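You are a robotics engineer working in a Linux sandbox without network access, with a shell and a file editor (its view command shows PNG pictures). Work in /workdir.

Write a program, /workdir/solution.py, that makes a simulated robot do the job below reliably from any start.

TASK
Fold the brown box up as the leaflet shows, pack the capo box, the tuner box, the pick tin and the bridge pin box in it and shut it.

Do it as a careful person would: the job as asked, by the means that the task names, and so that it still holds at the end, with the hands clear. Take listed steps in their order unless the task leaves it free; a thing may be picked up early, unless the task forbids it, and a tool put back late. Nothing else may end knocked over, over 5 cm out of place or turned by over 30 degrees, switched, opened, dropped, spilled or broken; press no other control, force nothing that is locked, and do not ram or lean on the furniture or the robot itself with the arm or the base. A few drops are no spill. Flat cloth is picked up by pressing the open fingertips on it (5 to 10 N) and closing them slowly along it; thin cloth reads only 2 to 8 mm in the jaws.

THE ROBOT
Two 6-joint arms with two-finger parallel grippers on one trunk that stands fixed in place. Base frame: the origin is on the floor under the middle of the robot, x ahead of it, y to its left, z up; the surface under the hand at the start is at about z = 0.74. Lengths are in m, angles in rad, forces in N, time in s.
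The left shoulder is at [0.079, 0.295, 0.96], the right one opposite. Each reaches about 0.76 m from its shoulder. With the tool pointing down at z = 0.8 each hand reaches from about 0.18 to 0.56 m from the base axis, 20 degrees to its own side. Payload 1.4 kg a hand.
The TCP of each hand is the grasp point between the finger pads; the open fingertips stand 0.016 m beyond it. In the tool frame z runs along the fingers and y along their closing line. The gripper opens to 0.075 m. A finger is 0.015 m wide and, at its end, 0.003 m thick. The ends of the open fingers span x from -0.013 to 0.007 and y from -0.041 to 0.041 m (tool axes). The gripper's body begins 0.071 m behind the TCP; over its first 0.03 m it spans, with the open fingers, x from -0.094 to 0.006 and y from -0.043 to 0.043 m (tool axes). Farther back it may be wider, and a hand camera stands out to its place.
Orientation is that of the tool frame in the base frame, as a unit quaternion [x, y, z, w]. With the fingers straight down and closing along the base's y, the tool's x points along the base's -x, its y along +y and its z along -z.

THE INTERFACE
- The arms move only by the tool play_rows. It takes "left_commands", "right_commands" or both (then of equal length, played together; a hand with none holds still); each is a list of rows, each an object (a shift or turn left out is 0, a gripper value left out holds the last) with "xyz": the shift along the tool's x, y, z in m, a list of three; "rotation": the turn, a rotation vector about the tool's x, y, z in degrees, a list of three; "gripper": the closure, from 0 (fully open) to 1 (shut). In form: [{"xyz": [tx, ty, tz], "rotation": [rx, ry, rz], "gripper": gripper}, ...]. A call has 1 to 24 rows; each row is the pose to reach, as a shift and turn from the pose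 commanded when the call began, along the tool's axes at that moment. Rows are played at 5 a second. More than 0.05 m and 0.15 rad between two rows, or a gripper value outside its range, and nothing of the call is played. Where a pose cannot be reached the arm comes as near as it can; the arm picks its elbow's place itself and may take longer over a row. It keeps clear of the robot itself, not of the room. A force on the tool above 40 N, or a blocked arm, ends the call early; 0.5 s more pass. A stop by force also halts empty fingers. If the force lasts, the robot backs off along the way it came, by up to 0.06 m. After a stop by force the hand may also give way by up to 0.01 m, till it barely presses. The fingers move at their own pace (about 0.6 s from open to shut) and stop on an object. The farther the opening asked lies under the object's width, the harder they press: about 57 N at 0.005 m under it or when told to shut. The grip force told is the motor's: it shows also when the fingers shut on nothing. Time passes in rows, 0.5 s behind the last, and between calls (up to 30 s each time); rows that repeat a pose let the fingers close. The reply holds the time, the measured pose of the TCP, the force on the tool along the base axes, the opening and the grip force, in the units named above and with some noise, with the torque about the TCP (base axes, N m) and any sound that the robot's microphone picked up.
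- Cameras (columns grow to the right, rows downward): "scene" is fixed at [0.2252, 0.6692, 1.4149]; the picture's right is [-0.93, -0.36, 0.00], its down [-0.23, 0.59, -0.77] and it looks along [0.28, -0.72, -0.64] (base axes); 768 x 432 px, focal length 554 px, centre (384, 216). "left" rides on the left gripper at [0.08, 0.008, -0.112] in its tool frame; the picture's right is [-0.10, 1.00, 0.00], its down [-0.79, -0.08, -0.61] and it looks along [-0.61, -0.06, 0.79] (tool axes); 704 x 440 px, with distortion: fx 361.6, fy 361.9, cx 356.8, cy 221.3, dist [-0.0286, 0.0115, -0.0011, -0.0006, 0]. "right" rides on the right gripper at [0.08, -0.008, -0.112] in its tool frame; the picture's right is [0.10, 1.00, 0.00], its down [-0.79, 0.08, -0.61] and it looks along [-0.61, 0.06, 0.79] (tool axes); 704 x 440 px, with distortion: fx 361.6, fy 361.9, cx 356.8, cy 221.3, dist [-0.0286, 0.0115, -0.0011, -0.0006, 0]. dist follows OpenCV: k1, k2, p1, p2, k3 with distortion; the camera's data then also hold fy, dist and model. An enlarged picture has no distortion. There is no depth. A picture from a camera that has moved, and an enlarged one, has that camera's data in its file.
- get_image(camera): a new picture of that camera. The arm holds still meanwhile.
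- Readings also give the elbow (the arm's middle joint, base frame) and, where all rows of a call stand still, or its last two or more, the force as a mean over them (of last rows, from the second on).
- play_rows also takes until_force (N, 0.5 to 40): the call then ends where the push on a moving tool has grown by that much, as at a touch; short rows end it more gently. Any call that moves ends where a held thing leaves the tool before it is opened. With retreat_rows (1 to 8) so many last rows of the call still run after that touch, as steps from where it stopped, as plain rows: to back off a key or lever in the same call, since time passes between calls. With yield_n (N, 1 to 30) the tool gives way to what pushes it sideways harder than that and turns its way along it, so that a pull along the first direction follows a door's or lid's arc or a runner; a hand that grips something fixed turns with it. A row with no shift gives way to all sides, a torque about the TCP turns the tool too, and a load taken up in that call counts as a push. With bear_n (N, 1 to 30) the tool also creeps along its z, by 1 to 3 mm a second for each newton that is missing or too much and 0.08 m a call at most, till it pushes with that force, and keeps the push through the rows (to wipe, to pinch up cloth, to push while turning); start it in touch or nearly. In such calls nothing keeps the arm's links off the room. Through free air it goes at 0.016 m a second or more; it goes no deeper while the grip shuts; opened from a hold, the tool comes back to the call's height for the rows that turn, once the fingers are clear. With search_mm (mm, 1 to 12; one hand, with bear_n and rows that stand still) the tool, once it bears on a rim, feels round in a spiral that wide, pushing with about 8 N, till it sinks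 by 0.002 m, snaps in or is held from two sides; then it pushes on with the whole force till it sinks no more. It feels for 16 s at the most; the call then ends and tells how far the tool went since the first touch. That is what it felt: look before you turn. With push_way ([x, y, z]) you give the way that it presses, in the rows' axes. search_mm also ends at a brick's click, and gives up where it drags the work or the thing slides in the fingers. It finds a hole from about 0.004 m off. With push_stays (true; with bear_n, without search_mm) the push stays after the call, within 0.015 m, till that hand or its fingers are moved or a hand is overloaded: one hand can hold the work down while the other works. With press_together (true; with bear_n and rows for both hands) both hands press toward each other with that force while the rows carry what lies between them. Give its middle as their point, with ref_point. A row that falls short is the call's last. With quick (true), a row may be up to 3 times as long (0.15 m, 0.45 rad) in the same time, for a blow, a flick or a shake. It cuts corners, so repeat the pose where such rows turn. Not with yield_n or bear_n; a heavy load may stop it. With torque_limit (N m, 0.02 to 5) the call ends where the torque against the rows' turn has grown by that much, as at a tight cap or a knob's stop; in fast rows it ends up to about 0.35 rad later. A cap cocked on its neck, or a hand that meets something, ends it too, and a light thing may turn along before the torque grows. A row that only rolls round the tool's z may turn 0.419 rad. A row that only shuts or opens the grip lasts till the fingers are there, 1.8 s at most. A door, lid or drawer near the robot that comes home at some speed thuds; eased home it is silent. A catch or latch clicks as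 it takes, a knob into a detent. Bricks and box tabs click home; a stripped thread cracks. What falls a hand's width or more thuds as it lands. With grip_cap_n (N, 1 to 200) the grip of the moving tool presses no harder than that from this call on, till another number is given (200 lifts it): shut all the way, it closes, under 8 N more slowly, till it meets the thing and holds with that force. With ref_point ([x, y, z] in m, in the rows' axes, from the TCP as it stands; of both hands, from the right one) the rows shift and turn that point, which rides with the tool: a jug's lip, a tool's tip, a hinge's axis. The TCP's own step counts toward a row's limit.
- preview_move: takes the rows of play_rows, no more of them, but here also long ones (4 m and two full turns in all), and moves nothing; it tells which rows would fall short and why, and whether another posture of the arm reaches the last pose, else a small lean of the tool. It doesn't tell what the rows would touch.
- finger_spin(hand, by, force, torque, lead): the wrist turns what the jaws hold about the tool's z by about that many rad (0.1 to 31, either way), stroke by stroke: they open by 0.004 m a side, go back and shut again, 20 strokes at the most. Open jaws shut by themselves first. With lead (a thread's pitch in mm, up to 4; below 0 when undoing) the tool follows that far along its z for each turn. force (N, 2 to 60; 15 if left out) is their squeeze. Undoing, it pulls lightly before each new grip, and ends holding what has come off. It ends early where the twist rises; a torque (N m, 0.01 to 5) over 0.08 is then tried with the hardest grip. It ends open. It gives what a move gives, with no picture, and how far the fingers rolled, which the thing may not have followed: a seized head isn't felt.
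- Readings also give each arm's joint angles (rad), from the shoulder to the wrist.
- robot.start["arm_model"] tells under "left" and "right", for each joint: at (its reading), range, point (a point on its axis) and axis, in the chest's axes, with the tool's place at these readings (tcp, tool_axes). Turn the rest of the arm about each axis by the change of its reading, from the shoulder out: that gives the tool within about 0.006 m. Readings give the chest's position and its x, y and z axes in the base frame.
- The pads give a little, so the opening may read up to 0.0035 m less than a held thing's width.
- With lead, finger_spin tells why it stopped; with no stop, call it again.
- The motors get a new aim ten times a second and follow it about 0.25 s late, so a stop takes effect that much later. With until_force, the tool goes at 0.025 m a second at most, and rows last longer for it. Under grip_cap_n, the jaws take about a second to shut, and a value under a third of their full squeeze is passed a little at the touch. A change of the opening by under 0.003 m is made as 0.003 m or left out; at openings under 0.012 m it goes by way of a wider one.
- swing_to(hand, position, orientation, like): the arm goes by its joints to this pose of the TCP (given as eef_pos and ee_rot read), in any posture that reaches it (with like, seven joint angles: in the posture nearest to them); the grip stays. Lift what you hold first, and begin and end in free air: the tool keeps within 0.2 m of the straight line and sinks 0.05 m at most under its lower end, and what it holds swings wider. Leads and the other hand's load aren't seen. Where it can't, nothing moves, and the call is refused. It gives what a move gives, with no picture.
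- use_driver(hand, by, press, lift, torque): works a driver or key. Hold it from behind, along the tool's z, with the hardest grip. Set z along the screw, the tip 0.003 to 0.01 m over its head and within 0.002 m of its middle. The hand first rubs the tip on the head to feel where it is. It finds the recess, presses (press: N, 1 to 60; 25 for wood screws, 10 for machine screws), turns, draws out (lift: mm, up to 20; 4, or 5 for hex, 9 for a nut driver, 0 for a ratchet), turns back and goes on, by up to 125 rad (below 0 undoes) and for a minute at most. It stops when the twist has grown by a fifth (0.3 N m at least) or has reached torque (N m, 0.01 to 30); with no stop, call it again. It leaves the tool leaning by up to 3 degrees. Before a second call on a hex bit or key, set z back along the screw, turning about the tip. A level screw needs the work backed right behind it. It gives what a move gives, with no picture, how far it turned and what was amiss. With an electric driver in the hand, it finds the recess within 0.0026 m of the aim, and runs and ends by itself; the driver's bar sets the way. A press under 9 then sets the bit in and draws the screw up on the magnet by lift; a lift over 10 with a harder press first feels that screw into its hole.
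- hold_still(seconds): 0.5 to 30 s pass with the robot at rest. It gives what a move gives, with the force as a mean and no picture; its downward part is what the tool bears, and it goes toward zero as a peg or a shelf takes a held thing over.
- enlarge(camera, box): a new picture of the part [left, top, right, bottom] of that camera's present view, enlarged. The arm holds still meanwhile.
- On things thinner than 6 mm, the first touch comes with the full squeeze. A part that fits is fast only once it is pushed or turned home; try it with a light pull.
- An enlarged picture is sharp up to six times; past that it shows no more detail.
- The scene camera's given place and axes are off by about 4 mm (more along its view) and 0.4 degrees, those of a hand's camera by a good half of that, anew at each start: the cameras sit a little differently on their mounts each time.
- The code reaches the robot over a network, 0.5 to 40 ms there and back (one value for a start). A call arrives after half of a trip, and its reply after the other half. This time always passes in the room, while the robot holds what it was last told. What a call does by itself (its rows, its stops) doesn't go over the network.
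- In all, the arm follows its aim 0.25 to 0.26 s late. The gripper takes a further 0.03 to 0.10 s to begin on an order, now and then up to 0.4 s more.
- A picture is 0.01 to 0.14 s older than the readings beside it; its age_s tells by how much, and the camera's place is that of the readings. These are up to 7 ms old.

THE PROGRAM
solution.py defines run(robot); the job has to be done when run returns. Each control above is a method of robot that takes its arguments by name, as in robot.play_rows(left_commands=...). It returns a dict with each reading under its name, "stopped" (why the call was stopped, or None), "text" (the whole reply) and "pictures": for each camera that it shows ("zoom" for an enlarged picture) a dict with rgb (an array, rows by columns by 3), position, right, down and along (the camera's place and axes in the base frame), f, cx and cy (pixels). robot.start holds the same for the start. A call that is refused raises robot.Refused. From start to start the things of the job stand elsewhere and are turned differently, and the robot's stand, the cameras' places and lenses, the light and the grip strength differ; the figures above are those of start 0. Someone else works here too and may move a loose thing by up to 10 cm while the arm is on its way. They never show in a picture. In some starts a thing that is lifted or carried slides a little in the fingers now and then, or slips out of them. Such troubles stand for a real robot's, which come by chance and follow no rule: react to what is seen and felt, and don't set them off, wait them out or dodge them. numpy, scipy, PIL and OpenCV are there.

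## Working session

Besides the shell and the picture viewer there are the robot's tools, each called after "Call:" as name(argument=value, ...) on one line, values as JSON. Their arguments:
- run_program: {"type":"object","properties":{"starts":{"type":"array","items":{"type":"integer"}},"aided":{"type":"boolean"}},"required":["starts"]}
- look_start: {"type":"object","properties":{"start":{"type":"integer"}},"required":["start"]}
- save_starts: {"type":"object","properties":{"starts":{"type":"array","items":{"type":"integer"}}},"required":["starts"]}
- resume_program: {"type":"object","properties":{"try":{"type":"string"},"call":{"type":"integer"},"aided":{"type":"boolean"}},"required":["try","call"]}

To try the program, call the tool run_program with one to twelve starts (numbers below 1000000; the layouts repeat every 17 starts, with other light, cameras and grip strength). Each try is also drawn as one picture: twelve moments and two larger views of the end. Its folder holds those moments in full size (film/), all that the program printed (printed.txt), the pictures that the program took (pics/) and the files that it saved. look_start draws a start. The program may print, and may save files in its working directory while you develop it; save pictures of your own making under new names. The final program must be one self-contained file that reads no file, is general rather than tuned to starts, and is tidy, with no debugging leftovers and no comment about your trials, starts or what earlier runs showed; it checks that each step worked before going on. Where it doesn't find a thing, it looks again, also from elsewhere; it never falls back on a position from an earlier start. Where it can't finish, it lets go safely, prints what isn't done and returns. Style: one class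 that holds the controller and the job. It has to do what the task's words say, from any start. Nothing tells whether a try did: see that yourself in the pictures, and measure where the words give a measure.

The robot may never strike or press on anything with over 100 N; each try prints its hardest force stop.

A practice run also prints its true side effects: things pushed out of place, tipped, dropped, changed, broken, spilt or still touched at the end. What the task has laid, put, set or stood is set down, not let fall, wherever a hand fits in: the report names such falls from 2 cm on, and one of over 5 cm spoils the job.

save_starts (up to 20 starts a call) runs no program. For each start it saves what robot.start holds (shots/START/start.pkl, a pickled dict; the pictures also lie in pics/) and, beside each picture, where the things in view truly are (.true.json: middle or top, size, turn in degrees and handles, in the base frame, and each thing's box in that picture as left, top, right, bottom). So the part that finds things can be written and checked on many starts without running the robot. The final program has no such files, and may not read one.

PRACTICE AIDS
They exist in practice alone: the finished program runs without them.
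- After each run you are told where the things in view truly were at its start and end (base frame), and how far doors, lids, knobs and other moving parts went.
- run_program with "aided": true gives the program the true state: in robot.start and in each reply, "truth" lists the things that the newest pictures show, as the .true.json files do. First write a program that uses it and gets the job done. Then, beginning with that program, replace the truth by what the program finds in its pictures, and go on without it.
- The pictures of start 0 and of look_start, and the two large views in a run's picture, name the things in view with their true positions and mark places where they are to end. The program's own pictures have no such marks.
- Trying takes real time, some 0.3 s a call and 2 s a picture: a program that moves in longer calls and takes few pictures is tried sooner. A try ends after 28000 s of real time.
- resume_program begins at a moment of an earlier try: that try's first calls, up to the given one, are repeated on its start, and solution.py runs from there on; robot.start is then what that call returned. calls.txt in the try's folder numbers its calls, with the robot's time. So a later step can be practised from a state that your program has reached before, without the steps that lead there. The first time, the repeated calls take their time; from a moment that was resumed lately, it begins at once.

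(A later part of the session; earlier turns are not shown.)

```bash
cd /workdir; cat fin/1geo.py
```

```text
"""Folds the brown mailer box as its leaflet shows, packs the four small things into it and shuts it.

The arms are first calibrated on the flat blank. After every step both hand cameras look at the box,
and a model of its fifteen panels is fitted to the pictures; that tells where the box is and what is
left to do.

Box frame: u runs from the front wall to the lid, v to the left, z up from the table. Spots on the box
are given in mm, poses in m, folds in degrees. Moves are written for the left hand (s = 1) and are
mirrored for the right one (s = -1).
"""
import cv2
import numpy as np
from scipy.ndimage import map_coordinates
from scipy.optimize import least_squares
from scipy.spatial.transform import Rotation

# ---------------------------------------------------------------------------------------- the robot
HAND = {1: "left", -1: "right"}
TABLE = 0.74
DOWN = np.diag([-1.0, 1.0, -1.0])
MIRROR = np.diag([1.0, -1.0, 1.0, 1.0])
LIMITS = np.array([(-2.583, 3.019), (-1.536, 2.059), (0.035, 3.054), (-1.536, 1.536), (0.035, 3.107), (-2.059, 2.059)])
# The soft joints: stiffness (N m/rad), friction and sag (a fixed part and a part per N m), play and flex (per N m).
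GAIN = np.array([80.0, 80, 80, 10, 10, 10])
STICK = np.radians([(0.26, 0.33, 0.75, 0.57, 0.55, 0.62), (0, 0.09, 0, 0.3, 0.9, 0)])
SAG = np.radians([(0.05, 0.15, -0.08, -0.1, 0.05, 0.05), (0, -0.03, 0, 0, -0.4, 0)])
PLAY = np.radians([0.17, 0.06, 0.02, 0.05, 0.04, 0.03])
FLEX = np.radians([0, 0.1, 0.05, 0.5, 0.4, 0])
MASSES = ((1.47, (0, 0, 0.13)), (0.98, (0.12, 0, 0.05)), (0.47, (0.03, 0, -0.05)), (0.4, (0, 0, 0)), (0.7, (-0.04, 0, -0.09)))
OPEN = 75
TIP = np.array([0.0005, 0, 0.015])
CORNER = np.array([0.006, 0, 0.015])
SLACK = (0, 0, 0)
# A finger from tip to root (mm): the tool's z, the x of its far edge, its thickness.
FINGER = np.array([(15, -5, 2.5), (-12, -29, 6), (-33, -52, 14), (-44, -72, 20), (-52, -94, 24), (-62, -94, 24)])
# Capsules round an arm (mm): link, both ends, radius, and whether it rides on the fingers.
SHELL = ((4, (3, 1, 12), (0, 12, -52), 8, 1), (4, (-3, 1, 12), (-88, 12, -52), 8, 1), (4, (2, 12, -62), (-90, 12, -62), 14, 1),
         (4, (-44, -22, -80), (-44, 22, -80), 26, 0), (4, (-44, 0, -95), (-44, 0, -170), 32, 0),
         (4, (-44, 0, -123), (80, 0, -121), 9, 0), (4, (86, 0, -119), (88, 0, -122), 22, 0),
         (2, (-8, 0, 0), (9, 0, -60), 46, 0), (2, (6, 0, -50), (68, 0, -77), 37, 0), (1, (0, 0, 60), (250, 0, 62), 42, 0))
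# Views for the calibration: the spot looked at (mm from the middle of the work place) and the hand's lean.
CALIBRATION = ((0, 20, 8, 8, 20), (40, 0, 45, 12, 0), (0, 0, 25, 10, -45), (-40, 30, 5, 30, 0), (-20, 20, 15, 35, 85),
               (40, 20, 6, 12, 115), (0, 0, 32, -3, 85), (60, 30, 38, 20, 45))

# ------------------------------------------------------------------------------------------ the box
HALF = 1.4  # half the card's thickness; the creases lie at that depth
# Panel: its parent, a point and the axis of their crease, its outline on the flat blank (left half, or left one of a pair).
PANELS = {
    "floor": (None, None, None, [(-69.1, 0), (-69.1, 86.5), (69, 86.5), (69, 0)]),
    "front": ("floor", (-69.1, 0), (0, 1), [(-69.1, 0), (-69.1, 86.6), (-114.1, 86.6), (-114.1, 0)]),
    "top": ("front", (-114.1, 0), (0, 1), [(-114.1, 0), (-114.1, 82.6), (-120.9, 82.6), (-120.9, 0)]),
    "inner": ("top", (-120.9, 0), (0, 1), [(-120.9, 0), (-120.9, 82.6), (-162.3, 79.7), (-162.3, 64.5), (-165.2, 63),
                                           (-165.2, 31), (-162.3, 29), (-162.3, 0)]),
    "back": ("floor", (69, 0), (0, -1), [(69, 0), (69, 85.2), (114, 85.2), (114, 0)]),
    "lid": ("back", (114, 0), (0, -1), [(114, 0), (114, 81.8), (240, 81.8), (240, 0)]),
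    "tuck": ("lid", (240, 0), (0, -1), [(240, 0), (240, 76.1), (276, 63.8), (276, 0)]),
    "side": ("floor", (0, 86.5), (1, 0), [(-65.7, 86.5), (-65.7, 130), (65.7, 130), (65.7, 86.5)]),
    "fear": ("side", (-65.7, 0), (0, 1), [(-65.7, 88.7), (-123.3, 88.7), (-123.3, 118.2), (-103.5, 128.1), (-65.7, 128.1)]),
    "bear": ("side", (65.7, 0), (0, -1), [(65.7, 88.7), (117.1, 88.7), (117.1, 118.2), (97.3, 128.1), (65.7, 128.1)]),
    "wing": ("lid", (0, 81.8), (1, 0), [(119.7, 81.8), (121.4, 87.5), (126, 94.1), (134.3, 101.9), (145.7, 109.7),
                                        (159.2, 116.9), (219.2, 116.9), (233, 81.8)]),
}
PARTS = [(name, s) for name, panel in PANELS.items() for s in ((1, -1) if panel[3][0][1] else (0,))]
CREASES = PARTS[1:]
# Least and greatest x, y and yaw at which the arms work best on the flat blank, and on the tray's lid.
STATIONS = (((0.375, -0.04, -4), (0.405, 0.04, 4)), ((0.376, -0.03, -1), (0.384, 0.03, 1)))
# Thing: its size, the direction of its hue against the mat's (degrees) and the least strength of that hue, its row in the box.
ROWS = FORE, AFT = -26, 23
THINGS = {"capo box": ((72, 36, 18), 0, 0.32, FORE), "tuner box": ((62, 40, 18), 115, 0.28, AFT),
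          "pick tin": ((55, 40, 16), 287, 0.5, AFT), "bridge pin box": ((50, 36, 16), 217, 0.2, FORE)}


# ----------------------------------------------------------------------------------------- geometry
def turn(vector):
    return cv2.Rodrigues(np.array(vector, float))[0]


def rot(axis, deg):
    return turn(np.radians(deg) * np.eye(3)["xyz".index(axis)])


def rotvec(r):
    return Rotation.from_matrix(r).as_rotvec()


def pose(p=(0, 0, 0), r=np.eye(3)):
    t = np.eye(4)
    t[:3, :3], t[:3, 3] = r, p
    return t


def inv(t):
    return pose(-t[:3, :3].T @ t[:3, 3], t[:3, :3].T)


def carry(t, points):
    return np.asarray(points, float) @ t[:3, :3].T + t[:3, 3]


def nudged(t, step):
    return t @ pose(step[:3], turn(step[3:6]))


def between(a, b):
    """Shift and turn from one pose to another, along the first one's axes."""
    d = inv(a) @ b
    return np.r_[d[:3, 3], rotvec(d[:3, :3])]


def blend(a, b, share):
    return nudged(a, share * between(a, b))


def lying(x, y, yaw):
    return pose((x, y, TABLE), rot("z", yaw))


def place_of(t):
    return np.array([t[0, 3], t[1, 3], np.degrees(np.arctan2(t[1, 0], t[0, 0]))])


def mirrored(s, t):
    return MIRROR @ t @ MIRROR if s < 0 else t


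def lean(side=0, front=0, spin=0):
    """Axes of a left hand that leans to its own side and to the front; spin 90 turns its camera to its own side."""
    return rot("y", -front) @ rot("x", -side) @ rot("z", -spin) @ DOWN


def at(spot, axes, point=TIP):
    """The tool pose with these axes that puts a point of the tool on a spot (mm)."""
    return pose(np.array(spot) / 1000 - axes @ point, axes)


def moved(t, u=0, v=0, z=0):
    return pose(np.array([u, v, z]) / 1000) @ t


def drawn_back(t, mm):
    return t @ pose((0, 0, -mm / 1000))


def viewing(spot, axes, mm):
    """The tool pose with these axes whose camera sees a spot from that far, clear of the fingers."""
    return at(spot, axes, (0.08, 0.008, -0.112) + rot("y", -22)[:, 2] * mm / 1000)


def to(goal=None, push=None, gap=None):
    """A way point: pose, push (N, then N m) and opening (mm); what is left out stays as it was."""
    return goal, push, gap


def links(s, q):
    """Frames of upper arm, forearm, wrist, palm and tool for an arm's six joint angles."""
    d = np.degrees(q)
    upper = pose((0.06, 0.3 * s, 0.96), rot("z", -s * d[0])) @ pose((0.02, 0, 0), rot("y", d[1]))
    fore = upper @ pose((0, 0, 0.264), rot("y", d[2] - 90))
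    wrist = fore @ pose((0.245, 0, 0.06), rot("y", d[3] - 90))
    palm = wrist @ pose((0, 0, -0.074), rot("x", s * (d[4] - 90)))
    return upper, fore, wrist, palm, palm @ pose(r=rot("z", s * d[5])) @ pose((-0.044, 0, -0.1663), DOWN)


def joints_for(s, t):
    """Joint angles for a tool pose, and their least margin (rad) to a limit; below 0 it is out of reach."""
    w = carry(t, (-0.044, 0, -0.1663)) - (0.06, 0.3 * s, 0.96)
    bearing = np.arctan2(w[1], w[0])
    m = rot("z", -np.degrees(bearing)) @ t[:3, :3] @ DOWN
    pitch, yaw, roll = np.arctan2(m[0, 2], m[2, 2]), -np.arcsin(np.clip(m[1, 2], -1, 1)), np.arctan2(m[1, 0], m[1, 1])
    x, z = np.hypot(w[0], w[1]) - 0.02 + 0.074 * np.sin(pitch), w[2] + 0.074 * np.cos(pitch)
    a, b, span = 0.264, np.hypot(0.245, 0.06), np.hypot(x, z)
    bend = np.arccos(np.clip((span ** 2 - a * a - b * b) / (2 * a * b), -1, 1))
    shoulder = np.arctan2(x, z) - np.arctan2(b * np.sin(bend), a + b * np.cos(bend))
    elbow = bend + np.arctan2(0.06, 0.245)
    q = np.array([-s * bearing, shoulder, elbow, pitch + np.pi - shoulder - elbow, np.pi / 2 + s * yaw, s * roll])
    return q, min((q - LIMITS[:, 0]).min(), (LIMITS[:, 1] - q).min(), 5 * (a + b - 0.012 - span))


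def within(s, q):
    """The tool pose at these joint angles, cut to what the arm can take."""
    return links(s, np.clip(q, LIMITS[:, 0] + (0.01, 0.01, 0.55, 0.01, 0.05, 0.01), LIMITS[:, 1] - 0.01))[-1]


def torques(s, q, push=np.zeros(6)):
    """Joint torques of the arm's own weight, and those that make a force and moment at the fingertips."""
    frames = upper, fore, wrist, palm, tool = links(s, q)
    points = np.array([(0.06, 0.3 * s, 0.96), upper[:3, 3], fore[:3, 3], wrist[:3, 3], palm[:3, 3], palm[:3, 3]])
    axes = np.array([(0, 0, -s), upper[:3, 1], upper[:3, 1], upper[:3, 1], s * palm[:3, 0], s * palm[:3, 2]])
    weight = np.zeros(6)
    for i, (frame, (mass, middle)) in enumerate(zip(frames, MASSES)):
        arm = carry(frame, middle) - points
        weight[:i + 2] -= 9.81 * mass * (axes[:, 0] * arm[:, 1] - axes[:, 1] * arm[:, 0])[:i + 2]
    return weight, np.cross(axes, carry(tool, TIP) - points) @ push[:3] + axes @ push[3:]


def finger_points(gap, which=(1, -1)):
    """Points along the fingers' edges, in the tool frame."""
    z = np.r_[np.arange(15, -33, -1.0), np.arange(-33, -63, -3.0)]
    far, thick = (np.interp(-z, -FINGER[:, 0], FINGER[:, k]) for k in (1, 2))
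    return np.vstack([np.column_stack([x + 0 * z, side * (gap / 2 + depth), z])
                      for side in which for x in (6, far, (6 + far) / 2) for depth in (0 * z, thick)]) / 1000


def hand_points(gap):
    """Points on the fingers, the gripper's body and the camera."""
    body = [(x, y, -75) for x in range(-94, 7, 20) for y in (-43, 0, 43)]
    camera = [(x, y, -112 + z) for x in (30, 65, 105) for y in (-22, 22) for z in (-20, 8)]
    return np.vstack([finger_points(gap)[::4], np.array(body + camera) / 1000])


def shell(s, q, gap):
    """Ends and radii of the capsules round an arm."""
    frames = links(s, q)
    parts = [(carry(frames[link], (np.array([a, b]) + (0, rides * gap / 2, 0)) * (1, side, 1) / 1000), radius / 1000)
             for link, a, b, radius, rides in SHELL for side in (1, -1)[:1 + rides]]
    return np.array([part[0] for part in parts]), np.array([part[1] for part in parts])


def folded(name, folds):
    """Carries the flat blank's points of a (left) panel to their place at these folds."""
    parent, point, axis, _ = PANELS[name]
    if parent is None:
        return np.eye(4)
    p, r = np.array([*point, HALF]) / 1000, turn(np.radians(folds.get(name, 0)) * np.array([*axis, 0]))
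    return folded(parent, folds) @ pose(p - r @ p, r)


def outline(name):
    points = np.array(PANELS[name][3], float)
    return points if points[0, 1] else np.vstack([points[1:-1], points[-2:0:-1] * (1, -1)])


def inside(polygon, points):
    a, b, x, y = polygon, np.roll(polygon, -1, 0), points[:, :1], points[:, 1:2]
    edge = a[:, 0] + (y - a[:, 1]) * (b[:, 0] - a[:, 0]) / (b[:, 1] - a[:, 1] + 1e-12)
    return (((a[:, 1] > y) != (b[:, 1] > y)) & (x < edge)).sum(1) % 2 == 1


def standoff(name, folds, points):
    """How far (mm) the nearest of these points stands off a panel's outer face."""
    local = carry(inv(folded(name, folds)), points) * 1000
    return -local[inside(outline(name), local), 2].max(initial=-99)


def against(name, folds, spot, axes, gap=0.0, finger=0, clear=0.0):
    """The tool pose with a fingertip over a spot of a panel, and that finger just touching the panel's outer face."""
    frame = folded(name, folds)
    t = frame @ at((*spot, 0), frame[:3, :3].T @ axes, TIP + (0, finger * (gap / 2 + 1) / 1000, 0))
    off = standoff(name, folds, carry(t, finger_points(gap, (finger,) if finger else (1, -1))))
    return moved(t, *frame[:3, 2] * (min(off, 0) - clear))


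def inward(name, folds):
    """The way (box frame) in which a push folds a panel further."""
    return folded(name, folds)[:3, 2]


def panel_frames(box, folds):
    """Frames of all panels, from the box's pose and the angles of its creases."""
    sides = {s: {name: angle for (name, side), angle in folds.items() if side in (0, s)} for s in (1, 0, -1)}
    return [box @ (MIRROR if s < 0 else np.eye(4)) @ folded(name, sides[s]) for name, s in PARTS]


def rim(name):
    """Points round a panel's edge (m) and the outward directions there."""
    corners, points, ways = outline(name), [], []
    for a, b in zip(corners, np.roll(corners, -1, 0)):
        length = np.linalg.norm(b - a)
        way = np.array([a[1] - b[1], b[0] - a[0]]) / length
        way *= -1 if inside(corners, ((a + b) / 2 + 0.2 * way)[None])[0] else 1
        for share in np.arange(2.5, length - 2, 4) / length:
            points.append((*(a + share * (b - a)), HALF))
            ways.append((*way, 0))
    return np.array(points) / 1000, np.array(ways)


OUTLINES = [outline(name) for name, _ in PARTS]
CORNERS = [np.column_stack([corners, np.full(len(corners), HALF)]) / 1000 for corners in OUTLINES]
RIMS = [rim(name) for name, _ in PARTS]


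# ----------------------------------------------------------------------------------------- pictures
def camera_pose(picture):
    u, _, v = np.linalg.svd(np.column_stack([picture[axis] for axis in ("right", "down", "along")]))
    return pose(picture["position"], u @ v)


def pixels(view, points):
    local = carry(inv(view["pose"]), points)
    return local[..., :2] / np.maximum(local[..., 2:], 0.01) * view["focal"] + view["centre"]


def rays(view, spots):
    return np.column_stack([(spots - view["centre"]) / view["focal"], np.ones(len(spots))]) @ view["pose"][:3, :3].T


def sample(image, spots):
    return map_coordinates(image, [spots[..., 1], spots[..., 0]], order=1)


def fill(mask, spots, value=1):
    cv2.fillPoly(mask, [np.round(np.clip(spots, -4000, 4000) * 8).astype(np.int32)], value, shift=3)


def hull(spots):
    return cv2.convexHull(spots.astype(np.float32))[:, 0]


def view_of(picture, where):
    """A picture without distortion, its colours told against the green mat's, and how like card each pixel is."""
    focal, centre = np.array([picture["f"], picture.get("fy") or picture["f"]]), np.array([picture["cx"], picture["cy"]])
    rgb = np.asarray(picture["rgb"], np.float32)
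    if picture.get("dist") is not None:
        rgb = cv2.undistort(rgb, np.vstack([np.column_stack([np.diag(focal), centre]), (0, 0, 1)]), np.array(picture["dist"]))
    rgb = cv2.GaussianBlur(rgb, (0, 0), 0.8) + 4
    hue, light = np.log(rgb[..., ::2] / rgb[..., 1:2]), rgb.mean(2)
    mat = (hue.mean(2) < -0.075) & (hue.mean(2) > -0.2) & (abs(hue[..., 0] + 0.08) < 0.13) & (light > 60)
    hue -= np.median(hue[mat], 0) if mat.sum() > 2000 else (-0.1, -0.12)
    depth = np.clip((hue - (0.24, -0.12)) @ (0.16, -0.26) / 0.093, 0, 1)
    off = np.linalg.norm(hue - (0.24, -0.12) - depth[..., None] * (0.16, -0.26), axis=2)
    card = np.clip((0.12 - off) / 0.05, -1, 1) * (light > 38)
    bare = (np.linalg.norm(hue, axis=2) < 0.1) & (light > 0.4 * np.median(light))
    other = cv2.morphologyEx(np.float32(~bare & (card < 0)), cv2.MORPH_OPEN, np.ones((5, 5)))
    return dict(pose=where, focal=focal, centre=centre, hue=hue, light=light, card=np.float32(card), bare=np.float32(bare),
                other=other, free=np.ones_like(light))


def cluttered(views, points):
    """Which points may lie in something other than the box: one picture shows such a thing there, and none the bare mat."""
    bare, other = (np.any([sample(view[kind], pixels(view, points)) > 0.5 for view in views], 0) for kind in ("bare", "other"))
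    return other & ~bare


def hits(frames, origin, ways):
    """How far along each ray every panel is met."""
    found = np.full((len(frames), len(ways)), np.inf)
    for k, (frame, corners) in enumerate(zip(frames, OUTLINES)):
        start, way = carry(inv(frame), origin) * 1000, ways @ frame[:3, :3] * 1000
        far = (HALF - start[2]) / (way[:, 2] + 1e-9)
        met = (far > 0) & inside(corners + 0.4 * np.sign(corners - corners.mean(0)), start + far[:, None] * way)
        found[k, met] = far[met]
    return found


def covered(views, frames):
    """How well the panels' shadows in the pictures cover the card and nothing else."""
    corners, total = [carry(frame, points) for frame, points in zip(frames, CORNERS)], 0
    for view in views:
        card = view["card"][::2, ::2]
        mask = np.zeros(card.shape, np.uint8)
        for spots in np.split(pixels(view, np.vstack(corners)) / 2, np.cumsum([len(c) for c in corners])[:-1]):
            fill(mask, spots)
        total += cv2.sumElems(cv2.multiply(card, mask, dtype=cv2.CV_32F))[0]
    return total


def contour(view, frames, reach):
    """The model's outline in a picture: panel and place of each point, its normal, and where card ends near it (else nan)."""
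    owner = np.concatenate([np.full(len(points), k) for k, (points, _) in enumerate(RIMS)])
    local, ways = (np.vstack(part) for part in zip(*RIMS))
    axes, origins = np.array(frames)[owner, :3, :3], np.array(frames)[owner, :3, 3]

    def seen(points):
        return pixels(view, np.einsum("nij,nj->ni", axes, points) + origins)
    middle = seen(local)
    along = seen(local + np.cross(ways, (0, 0, 0.001))) - middle
    normal = along[:, ::-1] * (1, -1) / np.linalg.norm(along, axis=1)[:, None]
    normal *= np.sign(((seen(local + 0.001 * ways) - middle) * normal).sum(1))[:, None]
    local[:, 2] += np.sign(((seen(local + (0, 0, 0.001)) - middle) * normal).sum(1)) * HALF / 1000
    spots = seen(local)
    keep = np.all([sample(view["free"], spots + d * normal) > 0.99 for d in (-4, 0, 4)], 0)
    for d in (1.5, 4):
        keep &= np.isinf(hits(frames, view["pose"][:3, 3], rays(view, spots + d * normal)).min(0))
    owner, local, spots, normal = owner[keep], local[keep], spots[keep], normal[keep]
    steps = np.arange(-reach - 3, reach + 3.1, 0.5)
    line = spots[:, None] + steps[:, None] * normal[:, None]
    red, card, steps = sample(view["hue"][..., 0], line), sample(view["card"], line), steps[6:-6]
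    drop = (red[:, 4:-8] - red[:, 8:-4]) * (card[:, :-12] > -0.5) * (card[:, 12:] < 0)
    best = np.argmax(drop * np.exp(-0.5 * (steps / reach) ** 2), 1)
    near = np.maximum(drop, 0) ** 2 * (abs(steps - steps[best, None]) < 1.6)
    shift = np.where(near.max(1, initial=0) > 0.07 ** 2, near @ steps / (near.sum(1) + 1e-9), np.nan)
    return owner, local, normal, spots + shift[:, None] * normal


def misses(view, frames, marks):
    """How far (pixels) the model's outline points lie off the edges that were found for them."""
    owner, local, normal, found = marks
    frames = np.array(frames)[owner]
    return ((pixels(view, np.einsum("nij,nj->ni", frames[:, :3, :3], local) + frames[:, :3, 3]) - found) * normal).sum(1)


def fitted(model, start, spread, reaches):
    """Fits the numbers of a model (they give views and panel frames) to the edges.

    Gives the numbers, their inverse covariance in units of the spread, and each panel's share of outline found."""
    x = np.zeros(len(start))
    for reach in reaches:
        views, frames = model(start + x * spread)
        marks = [contour(view, frames, reach) for view in views]

        def errors(numbers):
            views, frames = model(start + numbers * spread)
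            return np.concatenate([misses(view, frames, mark) for view, mark in zip(views, marks)])
        error = errors(x)
        found = np.isfinite(error)
        slope = np.column_stack([errors(x + 0.01 * e) - error for e in np.eye(len(x))])[found] / 0.01
        error, step = error[found], np.zeros(len(x))
        for _ in range(6):
            weight = 1 / (max(0.6, reach / 5) ** 2 + (error + slope @ step) ** 2) / 2
            sureness = (slope.T * weight) @ slope + np.eye(len(x))
            step = -np.linalg.solve(sureness, slope.T @ (weight * error) + x)
        x += step
    owner, good = np.concatenate([mark[0] for mark in marks]), abs(np.nan_to_num(errors(x), nan=9)) < 1.5
    return start + x * spread, sureness, [np.bincount(owner, share, len(PARTS)) for share in (good, None)]


def find_blank(view):
    """Where the flat blank lies by one picture: x, y, yaw, and the share of it that is seen to match."""
    cell, best = 0.004, (0.4, 0, 0, -1)
    x, y = np.meshgrid(np.arange(-0.15, 1.0, cell), np.arange(-0.65, 0.65, cell), indexing="ij")
    table = sample(view["card"], pixels(view, np.dstack([x, y, np.full_like(x, TABLE + 0.003)])))
    for yaw in np.arange(-44, 45, 2):
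        shape = np.zeros((161, 161), np.uint8)
        for frame, corners in zip(panel_frames(lying(0, 0, yaw), {}), CORNERS):
            fill(shape, carry(frame, corners)[:, 1::-1] / cell + 80)
        score = cv2.matchTemplate(table, 2 * shape.astype(np.float32) - cv2.dilate(shape, np.ones((13, 13))), cv2.TM_CCORR)
        i, j = np.unravel_index(score.argmax(), score.shape)
        if score[i, j] / shape.sum() > best[3]:
            best = (x[i + 80, 0], y[0, j + 80], yaw, score[i, j] / shape.sum())
    return best



def searched(score, start, steps, ranges):
    """The numbers that score best: each is tried over its range, if it has one, and in ever finer steps."""
    best, top = np.array(start, float), score(start)
    for fineness in (1, 1, 0.4, 0.4, 0.15):
        for k, step in enumerate(steps):
            for values in (ranges[k] * (fineness == 1), best[k] + fineness * step * np.array([-2, -1, 1, 2])):
                for value in values:
                    trial = np.r_[best[:k], value, best[k + 1:]]
                    gain = score(trial) - top
                    if gain > 0:
                        best, top = trial, top + gain
    return best


def block(place, size):
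    return carry(place, [np.multiply(size, (x, y, z)) / 1000 for x in (-0.5, 0.5) for y in (-0.5, 0.5) for z in (0, 1)])


def find_thing(view, name):
    """The patch of a picture that is most like a thing: its misfit (mm), its pose, and its size as it lies."""
    (length, width, height), shade, strength, _ = THINGS[name]
    colour = view["hue"] @ (1, 1j) * np.exp(-1j * np.radians(shade))
    mask = (colour.real > strength) & (abs(colour.imag) < 0.36 * colour.real) & (view["light"] > 12) & (view["free"] > 0)
    mask = cv2.morphologyEx(cv2.morphologyEx(np.uint8(mask), cv2.MORPH_CLOSE, np.ones((3, 3))), cv2.MORPH_OPEN, np.ones((2, 2)), anchor=(0, 0))
    ways = np.array([(np.cos(a), np.sin(a)) for a in np.linspace(0, 2 * np.pi, 32, endpoint=False)]).T
    eye, best = view["pose"][:3, 3], (np.inf, None, None)
    for patch in cv2.findContours(mask, cv2.RETR_EXTERNAL, cv2.CHAIN_APPROX_SIMPLE)[0]:
        spots = hull(patch[:, 0])
        ray = rays(view, (spots.min(0) + spots.max(0))[None] / 2)[0]
        far = (TABLE + 0.01 - eye[2]) / ray[2]
        middle, mm = eye + far * ray, 1000 * far / view["focal"][0]
        if not (far > 0 and 0.1 < middle[0] < 0.8 and abs(middle[1]) < 0.6 and 400 < cv2.contourArea(spots) * mm ** 2 < 6000):
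            continue
        for size, doubt in (((length, width, height), 0), ((length, height, width), 0.6)):
            def errors(x):
                over = (spots @ ways).max(0) - (pixels(view, block(lying(*x), size)) @ ways).max(0)
                return (over - np.clip(over.mean(), -1, 2)) * mm
            for yaw in (0, 60, 120):
                fit = least_squares(errors, (*middle[:2], yaw), x_scale=(0.001, 0.001, 2), method="lm", max_nfev=60)
                best = min(best, (doubt + np.sqrt(np.mean(fit.fun ** 2)), lying(*fit.x), size), key=lambda match: match[0])
    return best
```

```bash
cd /workdir; cat fin/2poses.py
```

```text
# -------------------------------------------------------------- the left hand's poses on the box (mm)
def on_floor(z, v=22):
    """A fingertip on the floor."""
    return at((0, v, z), lean(31, 10))


def on_blank_edge(tilt, out=0, up=0):
    """A pad on the edge of the flat blank, which is tipped up about the far side's crease."""
    v, z = (216.5 + out) * rot("z", tilt)[:2, 0]
    return at((-20, v - 86.5, z + up), lean(6 - tilt / 4, 3 + 0.4 * tilt), CORNER + (0, OPEN / 2000, 0))


def on_side(angle, force):
    """The outer finger under a side wall, folding it."""
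    gap, folds = np.interp(angle, (30, 70), (24, 13)), {"side": angle}
    t = against("side", folds, (0, 118), lean(np.interp(angle, (15, 90, 140, 160), (52, 35, 30, 22)), 12), gap, 1)
    return to(moved(t, z=max(0, 6 - 1000 * carry(t, TIP + (0, gap / 2000, 0))[2])), force * inward("side", folds), gap)


def on_ear(name, angle, force=0, clear=0, up=0):
    """The shut fingers on an ear of the upright side wall."""
    folds = {"side": 86, name: angle}
    u, leaning, spins = (105, (8, 19), (0, 50, 60)) if name == "bear" else (-105, (6, 10), (105, 75, 60))
    t = against(name, folds, (u, 112), lean(*leaning, np.interp(angle, (0, 90, 150), spins)), clear=clear)
    return to(moved(t, z=up), force * inward(name, folds), 0)


def beside_wall(angle, force=0, clear=0, up=0):
    """The shut fingers on the outside of the upright side wall."""
    t = against("side", {"side": angle}, (0, 112), lean(8, 15), clear=clear)
    return to(moved(t, z=up), force * inward("side", {"side": angle}), 0)


def side_grip():
    return folded("side", {"side": 89}) @ at((40, 108.5, HALF), rot("x", -90) @ lean(0, 21))


def inner_grip(front=0, top=0, inner=0):
    return folded("inner", {"front": front, "top": top, "inner": inner}) @ at((-142, 46, HALF), rot("y", -90) @ lean(22, 0, 90))


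def profile(front, top, inner, high, low):
    """Outer points (u, z): that high on the front wall, its top's two corners, that far along the inner wall."""
    folds = {"front": front, "top": top, "inner": inner}
    spots = (("front", -69.1 - high), ("front", -114.1), ("top", -120.9), ("inner", -120.9 - low))
    return np.array([1000 * carry(folded(name, folds), (u / 1000, 0, 0))[::2] for name, u in spots])


def jaws(point, tilt, gap, push=SLACK):
    """Jaws across the front wall, the rear fingertip at a point (u, z)."""
    return to(at((point[0], 42, point[1]), rot("y", -tilt) @ lean(18, 0, 90), TIP + (0, gap / 2000, 0)), push, gap)


def raising(front, force=0, clear=0):
    """The shut fingers under the front wall."""
    points, (across, along) = profile(front, 2, 57, 36, 0), rot("z", 27).T[:2, :2]
    tip = points[0] + across * (((points[:3] - points[0]) @ across - (2.5, 3.5, 4)).min() - clear)
    return jaws(tip + max(0, 8 - tip[1]) * along / along[1], 27, 0, force * rot("y", -min(35, 90 - front))[:, 0])


def rolling(front, top, inner, tilt, loose, push=SLACK, clear=0):
    """One finger before the front wall and one on the inner wall."""
    points, total = profile(front, top, inner, 0, 30), front + top + inner
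    across, wall, face = (rot("z", angle)[:2, 0] for angle in (tilt, 90 - front, 90 - total))
    tip = points[3] - face * (clear + 2.5 * max(0, np.sin(np.radians(total - tilt))))
    return jaws(tip, tilt, max(0, (tip - points[0]) @ wall / (across @ wall) + loose), push)


def front_grip():
    return at((-65.7, 55, 22), lean(30, -2, 90))


def lid_grip(name, folds, spot, side=42, off=0):
    """Jaws across the lid or one of its flaps, coming from the side."""
    return folded(name, folds) @ at((*spot, HALF + off), rot("y", 90) @ lean(side, 0, 90))


def under_lid(back, lid, force=0):
    """The lower finger under the lid's wing, raising the back wall."""
    folds, share = {"back": back, "lid": lid}, np.clip((back + lid - 15) / 70, 0, 1)
    axes = blend(pose(r=lean(52, 18)), pose(r=lean(42, 0, 90)), share)[:3, :3]
    return to(against("wing", folds, (165 + 23 * share, 100), axes, 32, 1), force * inward("wing", folds), 32)


def straddling(back, lid):
    """Open jaws with one finger behind the back wall and the other on the lid."""
    folds, points = {"back": back, "lid": lid}, finger_points(OPEN, (-1,))
    poses = [against("back", folds, (105, 0), lean(57, 0, spin), OPEN, 1) for spin in range(0, 90, 2)]
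    return poses[max(0, np.argmax([standoff("lid", folds, carry(t, points)) < 0 for t in poses]) - 1)]


def on_tuck(lid, tuck, clear=0):
    return against("tuck", {"back": 90, "lid": lid, "tuck": tuck}, (265, 0), lean(22, 35, 90), clear=clear)


def on_lid(lid, clear=0):
    return against("lid", {"back": 90, "lid": lid}, (226, 0), lean(22, 20, 90), clear=clear)
```

```bash
cd /workdir; sed -n 1,360p fin/3class.py
```

```text
class BoxPacker:
    def __init__(self, robot):
        self.robot, self.last = robot, robot.start
        self.command = {s: links(s, self.joints(s))[-1] for s in HAND}
        self.mount = {s: inv(self.command[s]) @ camera_pose(self.last["pictures"][HAND[s]]) for s in HAND}
        self.errors = {s: np.zeros(15) for s in HAND}  # of the joints (6), the camera's mount (6) and the shoulder's place (3)
        self.goal, self.push = dict(self.command), {s: np.zeros(6) for s in HAND}
        self.gap = {s: self.opening(s) for s in HAND}
        self.box, self.folds = lying(0.4, 0, 0), dict.fromkeys(CREASES, 0.0)
        self.clicks, self.carrying = 0, False
        self.views, self.things, self.tries, self.table_edge = [], {}, {}, 0

    # ------------------------------------------------------------------------------------- the arms
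    def joints(self, s):
        return np.delete(np.array(self.last[HAND[s] + "_joint angles"]), 2)

    def opening(self, s):
        return 1000 * self.last[HAND[s] + "_finger_gap"]

    def lag(self, s):
        return joints_for(s, self.command[s])[0] - self.joints(s)

    def posture(self, s):
        """The joint angles with their flex and play."""
        return self.joints(s) + FLEX * torques(s, self.joints(s))[0] - PLAY * np.tanh(self.lag(s) / 0.003)

    def tool(self, s):
        """Where the tool truly is."""
        return pose(self.errors[s][12:]) @ links(s, self.posture(s) + self.errors[s][:6])[-1]

    def motors(self, s, t):
        """The joint readings at which the tool truly has this pose, and their margin."""
        q, margin = joints_for(s, pose(-self.errors[s][12:]) @ t)
        return q - self.errors[s][:6] - FLEX * torques(s, q)[0], margin

    def placed(self, s, t):
        return self.box @ mirrored(s, t)

    def local(self, s, t):
        return mirrored(s, inv(self.box) @ t)

    def here(self, s):
        return self.local(s, self.goal[s])

    def call(self, control, **arguments):
        try:
            reply = getattr(self.robot, control)(**arguments)
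        except self.robot.Refused as refusal:
            raise RuntimeError(refusal)
        self.last = {**self.last, **reply}
        self.clicks += reply["text"].partition("heard")[2].count("click")
        return reply

    def play(self, rows, gaps):
        """Plays poses and openings. Card may slide out of the jaws; any other stop is trouble."""
        while any(rows.values()):
            commands = {}
            for s in rows:
                steps = [between(self.command[s], t) for t in rows[s][:24]]
                commands[HAND[s] + "_commands"] = [
                    {"xyz": step[:3].tolist(), "rotation": np.degrees(step[3:]).tolist(),
                     **({"gripper": float(np.clip(1 - gaps[s][k] / OPEN, 0, 1))} if s in gaps else {})} for k, step in enumerate(steps)]
            reply, played = self.call("play_rows", **commands), 24
            self.command.update({s: rows[s][:24][-1] for s in rows})
            if reply["stopped"] or "short by" in reply["text"]:
                self.command = {s: links(s, self.joints(s))[-1] for s in HAND}
                if self.carrying or "left the tool" not in (reply["stopped"] or ""):
                    raise RuntimeError(reply["stopped"] or "a pose was out of reach")
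                played = int(reply["stopped"].split()[3]) - 1
                other = {s: [self.aim(s, self.goal[s], self.push[s])] * len(next(iter(rows.values()))) for s in HAND if s not in rows}
                rows, gaps = {**rows, **other}, {s: gaps.get(s) or [self.gap[s]] * len(next(iter(rows.values()))) for s in HAND}
            rows, gaps = ({s: values[played:] for s, values in table.items()} for table in (rows, gaps))
            rows, gaps = self.in_short_rows(rows, gaps)

    def in_short_rows(self, rows, gaps):
        """Halves the steps that are too long for one row."""
        k = 0
        while k < len(next(iter(rows.values()))):
            before = {s: rows[s][k - 1] if k else self.command[s] for s in rows}
            if max(max(np.linalg.norm(between(before[s], rows[s][k]).reshape(2, 3), axis=1) / (0.048, 0.147)) for s in rows) < 1:
                k += 1
                continue
            for s in rows:
                rows[s].insert(k, blend(before[s], rows[s][k], 0.5))
            for values in gaps.values():
                values.insert(k, values[max(k - 1, 0)])
        return rows, gaps

    def aim(self, s, t, push, lead=0):
        """The command that brings the soft arm to a pose and makes it push there; lead gets moving joints over their friction."""
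        q = self.motors(s, t)[0]
        weight, load = torques(s, q, push)
        return within(s, q + load / GAIN + SAG[0] + SAG[1] * weight + lead * (0.9 * (STICK[0] + STICK[1] * abs(weight)) + PLAY))

    def move(self, s, mine, others=(), step=15, swing=0.09, rest=0):
        """Leads this hand and the other through way points (box frame), by at most step (mm) and swing (rad) a row."""
        paths = {hand: list(path) for hand, path in ((s, mine), (-s, others)) if len(path)}
        legs, states = max(map(len, paths.values())), {}
        for hand, path in paths.items():
            states[hand] = [(self.goal[hand], self.push[hand], self.gap[hand])]
            for point in path + [to()] * (legs - len(path)):
                goal, push, gap = point if isinstance(point, tuple) else to(point)
                if push is not None:
                    push = (np.r_[push, 0, 0, 0][:6] * (1, hand, 1, hand, 1, hand)).reshape(2, 3) @ self.box[:3, :3].T
                new = (None if goal is None else self.placed(hand, goal), None if push is None else push.ravel(), gap)
                states[hand].append(tuple(old if value is None else value for old, value in zip(states[hand][-1], new)))
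        counts = np.ones(legs)
        for path in states.values():
            for k, (a, b) in enumerate(zip(path, path[1:])):
                shift, angle = np.linalg.norm(between(a[0], b[0]).reshape(2, 3), axis=1)
                counts[k] = max(counts[k], 1000 * shift / step, angle / swing, np.linalg.norm(a[1] - b[1]) / 2, abs(a[2] - b[2]) / 25)
        rows, gaps = {}, {}
        for hand, path in states.items():
            rows[hand], openings, before, lead = [], [], self.joints(hand), np.zeros(6)
            for a, b, count in zip(path, path[1:], np.ceil(counts - 1e-6)):
                for share in np.arange(1, count + 1) / count:
                    goal, push = blend(a[0], b[0], share), a[1] + share * (b[1] - a[1])
                    q = self.motors(hand, goal)[0]
                    moving = abs(q - before) > 0.0015
                    lead, before = np.where(moving, np.sign(q - before), lead / 2), np.where(moving, q, before)
                    rows[hand].append(self.aim(hand, goal, push, lead))
                    openings.append(a[2] + share * (b[2] - a[2]))
            rows[hand] += [self.aim(hand, goal, push, 0.6 * lead)] * rest
            if any(state[2] != self.gap[hand] for state in path):
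                gaps[hand] = openings + openings[-1:] * rest
            self.goal[hand], self.push[hand], self.gap[hand] = path[-1]
        self.play(*self.in_short_rows(rows, gaps))

    def travel(self, s, mine, others=None):
        """Goes through free air, joint by joint, to a way point for this hand and one for the other."""
        paths = []
        for hand, point in ((s, mine), (-s, others)):
            paths.append([])
            if point is not None:
                goal, _, gap = point if isinstance(point, tuple) else to(point)
                start, end = (joints_for(hand, t)[0] for t in (self.goal[hand], self.placed(hand, goal)))
                count = 1 + int(max(abs(end - start)) / 0.4) if others is None else 4
                paths[-1] = [to(self.local(hand, links(hand, q)[-1]), SLACK, gap) for q in np.linspace(start, end, count + 1)[1:]]
        self.move(s, *paths, step=35, swing=0.14, rest=1)

    def swing(self, s, t):
        """Sends an arm by its joints to a pose (box frame), whatever it was told before."""
        self.goal[s], self.push[s] = self.placed(s, t), np.zeros(6)
        self.command[s] = self.aim(s, self.goal[s], self.push[s])
        self.call("swing_to", hand=HAND[s], position=self.command[s][:3, 3].tolist(),
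                  orientation=Rotation.from_matrix(self.command[s][:3, :3]).as_quat().tolist(),
                  like=np.insert(joints_for(s, self.command[s])[0], 2, 0).tolist())

    def settle(self, *hands):
        """Coaxes free hands to within a millimetre of their goals."""
        for _ in range(5):
            rows = {}
            for s in hands:
                if np.linalg.norm(carry(self.tool(s), TIP) - carry(self.goal[s], TIP)) > 0.001:
                    off, weight = self.motors(s, self.goal[s])[0] - self.motors(s, self.tool(s))[0], torques(s, self.joints(s))[0]
                    edge = np.sign(off) * (SAG[0] + SAG[1] * weight) + 0.85 * (STICK[0] + STICK[1] * abs(weight))
                    lead = np.sign(off) * np.maximum(edge, np.sign(off) * self.lag(s))
                    rows[s] = [within(s, self.joints(s) + np.where(abs(off) > 0.001, off + lead, self.lag(s)))]
            if rows:
                self.play(*self.in_short_rows(rows, {}))

    def grip(self, s, what=None, thickness=0, force=200):
        """Shuts the jaws with at most that force, and makes sure that they hold something that thick (mm)."""
        self.call("play_rows", grip_cap_n=force, **{HAND[s] + "_commands": [{"gripper": 1.0}] * 2})
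        self.gap[s] = 0
        if what:
            self.holds(s, what, thickness)

    def holds(self, s, what, thickness):
        if not max(1, thickness - 4.5) < self.opening(s) < thickness + 4:
            raise RuntimeError(f"the {what} is not in the {HAND[s]} hand")

    def let_go(self):
        """Opens both hands where they are and draws them up out of the work."""
        self.carrying = False
        for s in HAND:
            self.goal[s], self.push[s], self.gap[s] = self.tool(s), np.zeros(6), self.opening(s)
        self.move(1, *([to(gap=min(OPEN, self.gap[s] + 24)), to()] for s in HAND), rest=1)
        for s in sorted(HAND, key=lambda hand: -self.goal[hand][2, 3]):
            self.move(s, [drawn_back(self.here(s), 45), moved(drawn_back(self.here(s), 60), v=20, z=40)])
            self.swing(s, self.lookout(s))

    # ---------------------------------------------------------------------------------- the cameras
    def view(self, s):
        """A new picture of a hand's camera (0: the scene's), with the arms blanked out."""
        name = HAND.get(s, "scene")
        picture = self.call("get_image", camera=name)["pictures"][name]
        view = view_of(picture, self.tool(s) @ nudged(self.mount[s], self.errors[s][6:12]) if s else camera_pose(picture))
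        for hand in HAND:
            tool = self.tool(hand)
            for (a, b), radius in zip(*shell(hand, joints_for(hand, tool)[0], self.opening(hand))):
                for point in np.linspace(a, b, 12):
                    depth = carry(inv(view["pose"]), point)[2]
                    if depth > 1.5 * radius + 0.01:
                        spot = np.clip(pixels(view, point), -4000, 4000).astype(int).tolist()
                        cv2.circle(view["free"], spot, int(view["focal"][0] * radius / depth) + 3, 0, -1)
            for finger in (1, -1):
                points = carry(tool, finger_points(self.opening(hand), (finger,)))
                if carry(inv(view["pose"]), points)[:, 2].min() > 0.02:
                    fill(view["free"], hull(pixels(view, points)), 0)
        for kind in ("card", "bare", "other"):
            view[kind] *= view["free"]
        return view

    def calibrate(self):
        """Learns each arm's joint errors and camera mount from views of the flat blank."""
        self.box = lying(0, 0, 0)
        for s in HAND:
            self.swing(s, at((220, 430, 220), lean(10, 10, 20)))
        x, y, yaw, _ = find_blank(self.view(0))
        flat, spread = panel_frames(np.eye(4), {}), np.repeat([0.05, 0.002, 0.005, 0.006], [6, 3, 3, 3])
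        blank, sights = np.array([x, y, yaw]), []

        def errors(numbers):
            box, arms = lying(*blank + numbers[:3] * (0.05, 0.05, 5)), dict(zip(HAND, numbers[3:].reshape(2, -1) * spread))
            cameras = [pose(arms[s][12:]) @ links(s, q + arms[s][:6])[-1] @ nudged(self.mount[s], arms[s][6:12]) for s, q, _, _ in sights]
            return np.concatenate([numbers] + [weight @ between(box @ seen, camera) for camera, (_, _, seen, weight) in zip(cameras, sights)])
        numbers = np.zeros(33)
        for s in HAND:
            for u, v, *leaning in CALIBRATION:
                self.travel(s, to(viewing((420 + u, 500 * s * y + v, 0), lean(*leaning), 300), gap=0))
                view = self.view(s)
                guess = inv(lying(*find_blank(view)[:3])) @ view["pose"]
                scale = np.repeat([0.03, 0.08], 3)
                step, sureness, (found, sought) = fitted(lambda n: ([{**view, "pose": nudged(guess, n)}], flat), np.zeros(6), scale, (24, 16, 8, 4, 2))
                if found.sum() > max(60, 0.7 * sought.sum()):
                    doubt = np.linalg.inv(sureness) * np.outer(scale, scale) + np.diag(np.repeat([0.0006, 0.002], 3) ** 2)
                    sights.append((s, self.posture(s), nudged(guess, step), np.linalg.inv(np.linalg.cholesky(doubt))))
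                    numbers = least_squares(errors, numbers, loss="soft_l1", f_scale=2).x
                    self.errors = dict(zip(HAND, numbers[3:].reshape(2, -1) * spread))
            self.travel(s, at((220, 430, 220), lean(10, 10, 20)))
        self.box = lying(*blank + numbers[:3] * (0.05, 0.05, 5))
        self.table_edge = self.box[0, 3] - 0.165
        good = np.linalg.norm(errors(numbers)[33:].reshape(-1, 6), axis=1) < 7
        if any(sum(ok for ok, sight in zip(good, sights) if sight[0] == s) < 6 for s in HAND):
            raise RuntimeError("the views of the blank do not agree")

    def lookout(self, s, side=22, far=380):
        """A pose from which a hand sees the whole box."""
        middle = 1000 * carry(self.box, (0.03, 0, 0)) * (1, s, 0)
        return self.local(s, lying(0, 0, 0) @ mirrored(s, viewing((np.clip(middle[0], 370, 480), middle[1], 30), lean(side, 10, 60), far)))

    def look(self):
        """Finds the box and the angles of its creases anew, starting from what they are believed to be."""
        for side, far in ((22, 380), (10, 420), (32, 420)):
            self.travel(1, *(to(self.lookout(s, side, far), gap=0) for s in HAND))
            views = [self.view(s) for s in HAND]
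            belief = np.r_[place_of(self.box), [self.folds[crease] for crease in CREASES]]

            def frames(numbers):
                return panel_frames(lying(*numbers[:3]), dict(zip(CREASES, numbers[3:])))

            def score(numbers):
                return covered(views, frames(numbers)) - 0.5 * abs(numbers - belief)[3:].sum()
            rough = searched(lambda place: score(np.r_[place, belief[3:]]), belief[:3], (0.015, 0.015, 5), [[]] * 3)
            rough = searched(score, np.r_[rough, belief[3:]], [0.005, 0.005, 2] + [6] * len(CREASES), [[]] * 3 + [[0, 20, 45, 70, 90]] * len(CREASES))
            numbers, _, (found, sought) = fitted(
                lambda n: ([{**view, "pose": nudged(view["pose"], step)} for view, step in zip(views, n[-12:].reshape(2, 6))], frames(n)),
                np.r_[rough, np.zeros(12)], np.r_[0.005, 0.005, 2, [5] * len(CREASES), np.tile(np.repeat([0.001, 0.003], 3), 2)], (6, 4, 3, 2))
            if found.sum() > max(80, 0.7 * sought.sum()):
                self.box, self.folds, self.views = lying(*numbers[:3]), dict(zip(CREASES, numbers[3:])), views
                return
        raise RuntimeError("the box is not to be seen")

    def expect(self, s=0, **folds):
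        self.folds.update({(name, s if (name, s) in CREASES else 0): angle for name, angle in folds.items()})

    def fold(self, name, s=0):
        return self.folds[name, s]

    def lid_folds(self, **others):
        return {"back": self.fold("back"), "lid": self.fold("lid"), **others}

    # -------------------------------------------------------------------------------------- folding
    def slide_blank(self):
        """Slides the flat blank, under a fingertip of each hand, to where the arms can work on it."""
        self.travel(1, *[to(on_floor(70, 60), gap=0)] * 2)
        self.move(1, *[[on_floor(12, 60), to(on_floor(3, 60), (0, 0, -6))]] * 2, rest=1)
        self.box = self.station()
        self.move(1, *[[on_floor(3, 60), to(), to(push=SLACK), on_floor(60, 60)]] * 2, step=10)

    def tip_blank(self, s):
        """Pins the far side wall down and tips the blank up by its near edge: that creases the far side and lifts the near one."""
        def pin(z):
            return at((-20, 102, z), lean(33, 0, 90), CORNER)

        def tipping(tilt):
            squeeze, lift = np.interp(tilt, (0, 15), (4.5, 9)), np.interp(tilt, (0, 20), (0, 1.8))
            return to(on_blank_edge(tilt), rot("x", tilt) @ (0, -squeeze, lift))
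        self.travel(s, to(on_blank_edge(0, 8, 70), gap=OPEN), to(pin(70), gap=OPEN))
        if self.fold("side", -s) > 10:
            self.move(-s, [pin(15), pin(3), to(push=(0, 0, -22))], step=10)
            return
        self.move(s, [on_blank_edge(0, 7, 15)], [pin(15)], rest=1)
        self.settle(1, -1)
        self.move(s, [on_blank_edge(0, 4), to(push=(0, 0, -4))], [pin(3), to(push=(0, 0, -22))], step=6)
        self.move(s, [to(on_blank_edge(0), (0, -4.5, -4))], step=2, rest=1)
        self.move(s, [tipping(tilt) for tilt in (0.5, 2, 5, *range(9, 46, 4), 39, 33, 27, 21)])
        self.move(s, [to(on_blank_edge(19), SLACK), on_blank_edge(19, 25)])
        self.expect(-s, side=18)

    def fold_side(self, s):
        """Folds a side wall well past upright, so that it springs back to upright."""
        def under(v, z):
            return at((0, v, z), lean(52, 12), TIP + (0, 0.013, 0))
        hold, start = [on_floor(4), to(push=(0, 0, -20))], max(34, self.fold("side", s))
        if self.fold("side", s) < 9:
            self.tip_blank(s)
            self.move(s, [to(under(150, 50), gap=24), under(140, 12), under(116, 10)], swing=0.14)
            self.move(-s, [to(push=SLACK), moved(self.here(-s), z=50), to(on_floor(56), gap=0), *hold])
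        else:
            self.travel(s, to(under(150, 80), gap=24), to(on_floor(80), gap=0))
            self.move(s, [under(138, 12)], [on_floor(13)], step=25)
            self.move(s, [under(135, 5), under(120, 5)], hold, step=6)
        angles = (*np.arange(start, 95, 8), 98, 109, 120, 131, 142, 150, 157)
        self.move(s, [on_side(angle, np.interp(angle, (90, 130, 142, 157), (5, 7, 11, 23))) for angle in angles], rest=2)
        self.move(s, [on_side(angle, max(0, angle - 90) / 10) for angle in (130, 115, 100, 88)] + [moved(on_side(85, 0)[0], v=15, z=30)])
        self.move(s, [moved(self.here(s), z=30)], [to(push=SLACK), on_floor(75, 40)], step=25)
        self.expect(s, side=86, fear=-22, bear=-22)

    def fold_ears(self, s):
        """Turns both ears of a side wall in, well past square, and stands the wall up again."""
        ears = [name for name in ("fear", "bear") if self.fold(name, s) < 68]
        starts = {name: min(self.fold(name, s), 40) - 18 for name in ears}
        self.travel(s, on_ear(ears[0], starts[ears[0]], 0, 10, 55) if ears else beside_wall(70, 0, 10, 55), to(on_floor(80), gap=0))
        self.move(-s, [on_floor(13), on_floor(4), to(push=(0, 0, -12))], step=25)
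        for name, start in starts.items():
            self.move(s, [on_ear(name, start, 0, 10, 45), on_ear(name, start, 0, 8)], step=30, swing=0.14)
            self.move(s, [on_ear(name, angle, np.interp(angle, (-30, 20, 60, 160), (0.5, 1.5, 1.2, 1.3)))
                          for angle in np.linspace(start + 20, 160, 10)], swing=0.14, rest=1)
            self.move(s, [on_ear(name, angle) for angle in (120, 95, 70)] + [on_ear(name, 65, up=45)], step=30, swing=0.14)
            self.expect(s, **{name: 85})
        self.move(s, [beside_wall(70, 0, 10, 40), beside_wall(70, 0, 8), beside_wall(92, 3)], step=25, swing=0.14, rest=1)
        self.move(s, [beside_wall(80, 0, 5), beside_wall(80, 0, 5, 55)], [to(), to(push=SLACK), on_floor(75, 40)], step=25)
        self.expect(s, side=87)

    def take_side(self, s, other):
        """Takes the box by a side wall, while the other hand goes to a way point."""
        self.travel(s, to(drawn_back(side_grip(), 65), gap=40), other)
        self.move(s, [side_grip()], step=25)
        self.grip(s, "side wall", 2.8)

    def crease_ends(self, s):
        """Lifts the box by a side wall, so that the other hand gets at the flat front end; creases back, inner and front wall."""
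        def arched(pitch, back=0):
            """The floor with its front raised and the back wall folded, drawn nearer, while the tuck's end rests on the table."""
            hinge, nearer = np.array([69, 0, HALF]) / 1000, 2 * pitch + max(0, 1000 * self.box[0, 3] - 370) * min(1, pitch / 32)
            return moved(pose(hinge, rot("y", pitch)) @ pose(-hinge), u=-nearer, z=207 * np.sin(np.radians(pitch - back)))
        self.take_side(s, to(moved(drawn_back(arched(32) @ inner_grip(), 45), v=80), gap=60))
        self.box[0, 3] = max(self.box[0, 3], min(self.box[0, 3] + 0.02, 0.392))
        self.move(s, [arched(pitch) @ side_grip() for pitch in (10, 20, 32)], step=20, rest=1)
        self.holds(s, "side wall", 2.8)
        self.move(-s, [drawn_back(arched(32) @ inner_grip(), mm) for mm in (45, 0)], step=30, swing=0.14)
        self.grip(-s, "inner wall", 2.8)
        arch = [arched(34, 14), arched(41, 32), arched(48, 48)]
        self.move(-s, [to(t @ inner_grip(), (1, 0, 1.5)) for t in arch], [to(t @ side_grip(), (-1, 0, -4)) for t in arch], step=12, rest=1)
        lower = [(arched(pitch, pitch), top, inner) for pitch, top, inner in ((38, 11, 13), (25, 12, 35), (12, 13, 57), (0, 13, 72))]
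        self.move(-s, [to(t @ inner_grip(0, top, inner), (0, 0, -2, 0, 0.3)) for t, top, inner in lower],
```

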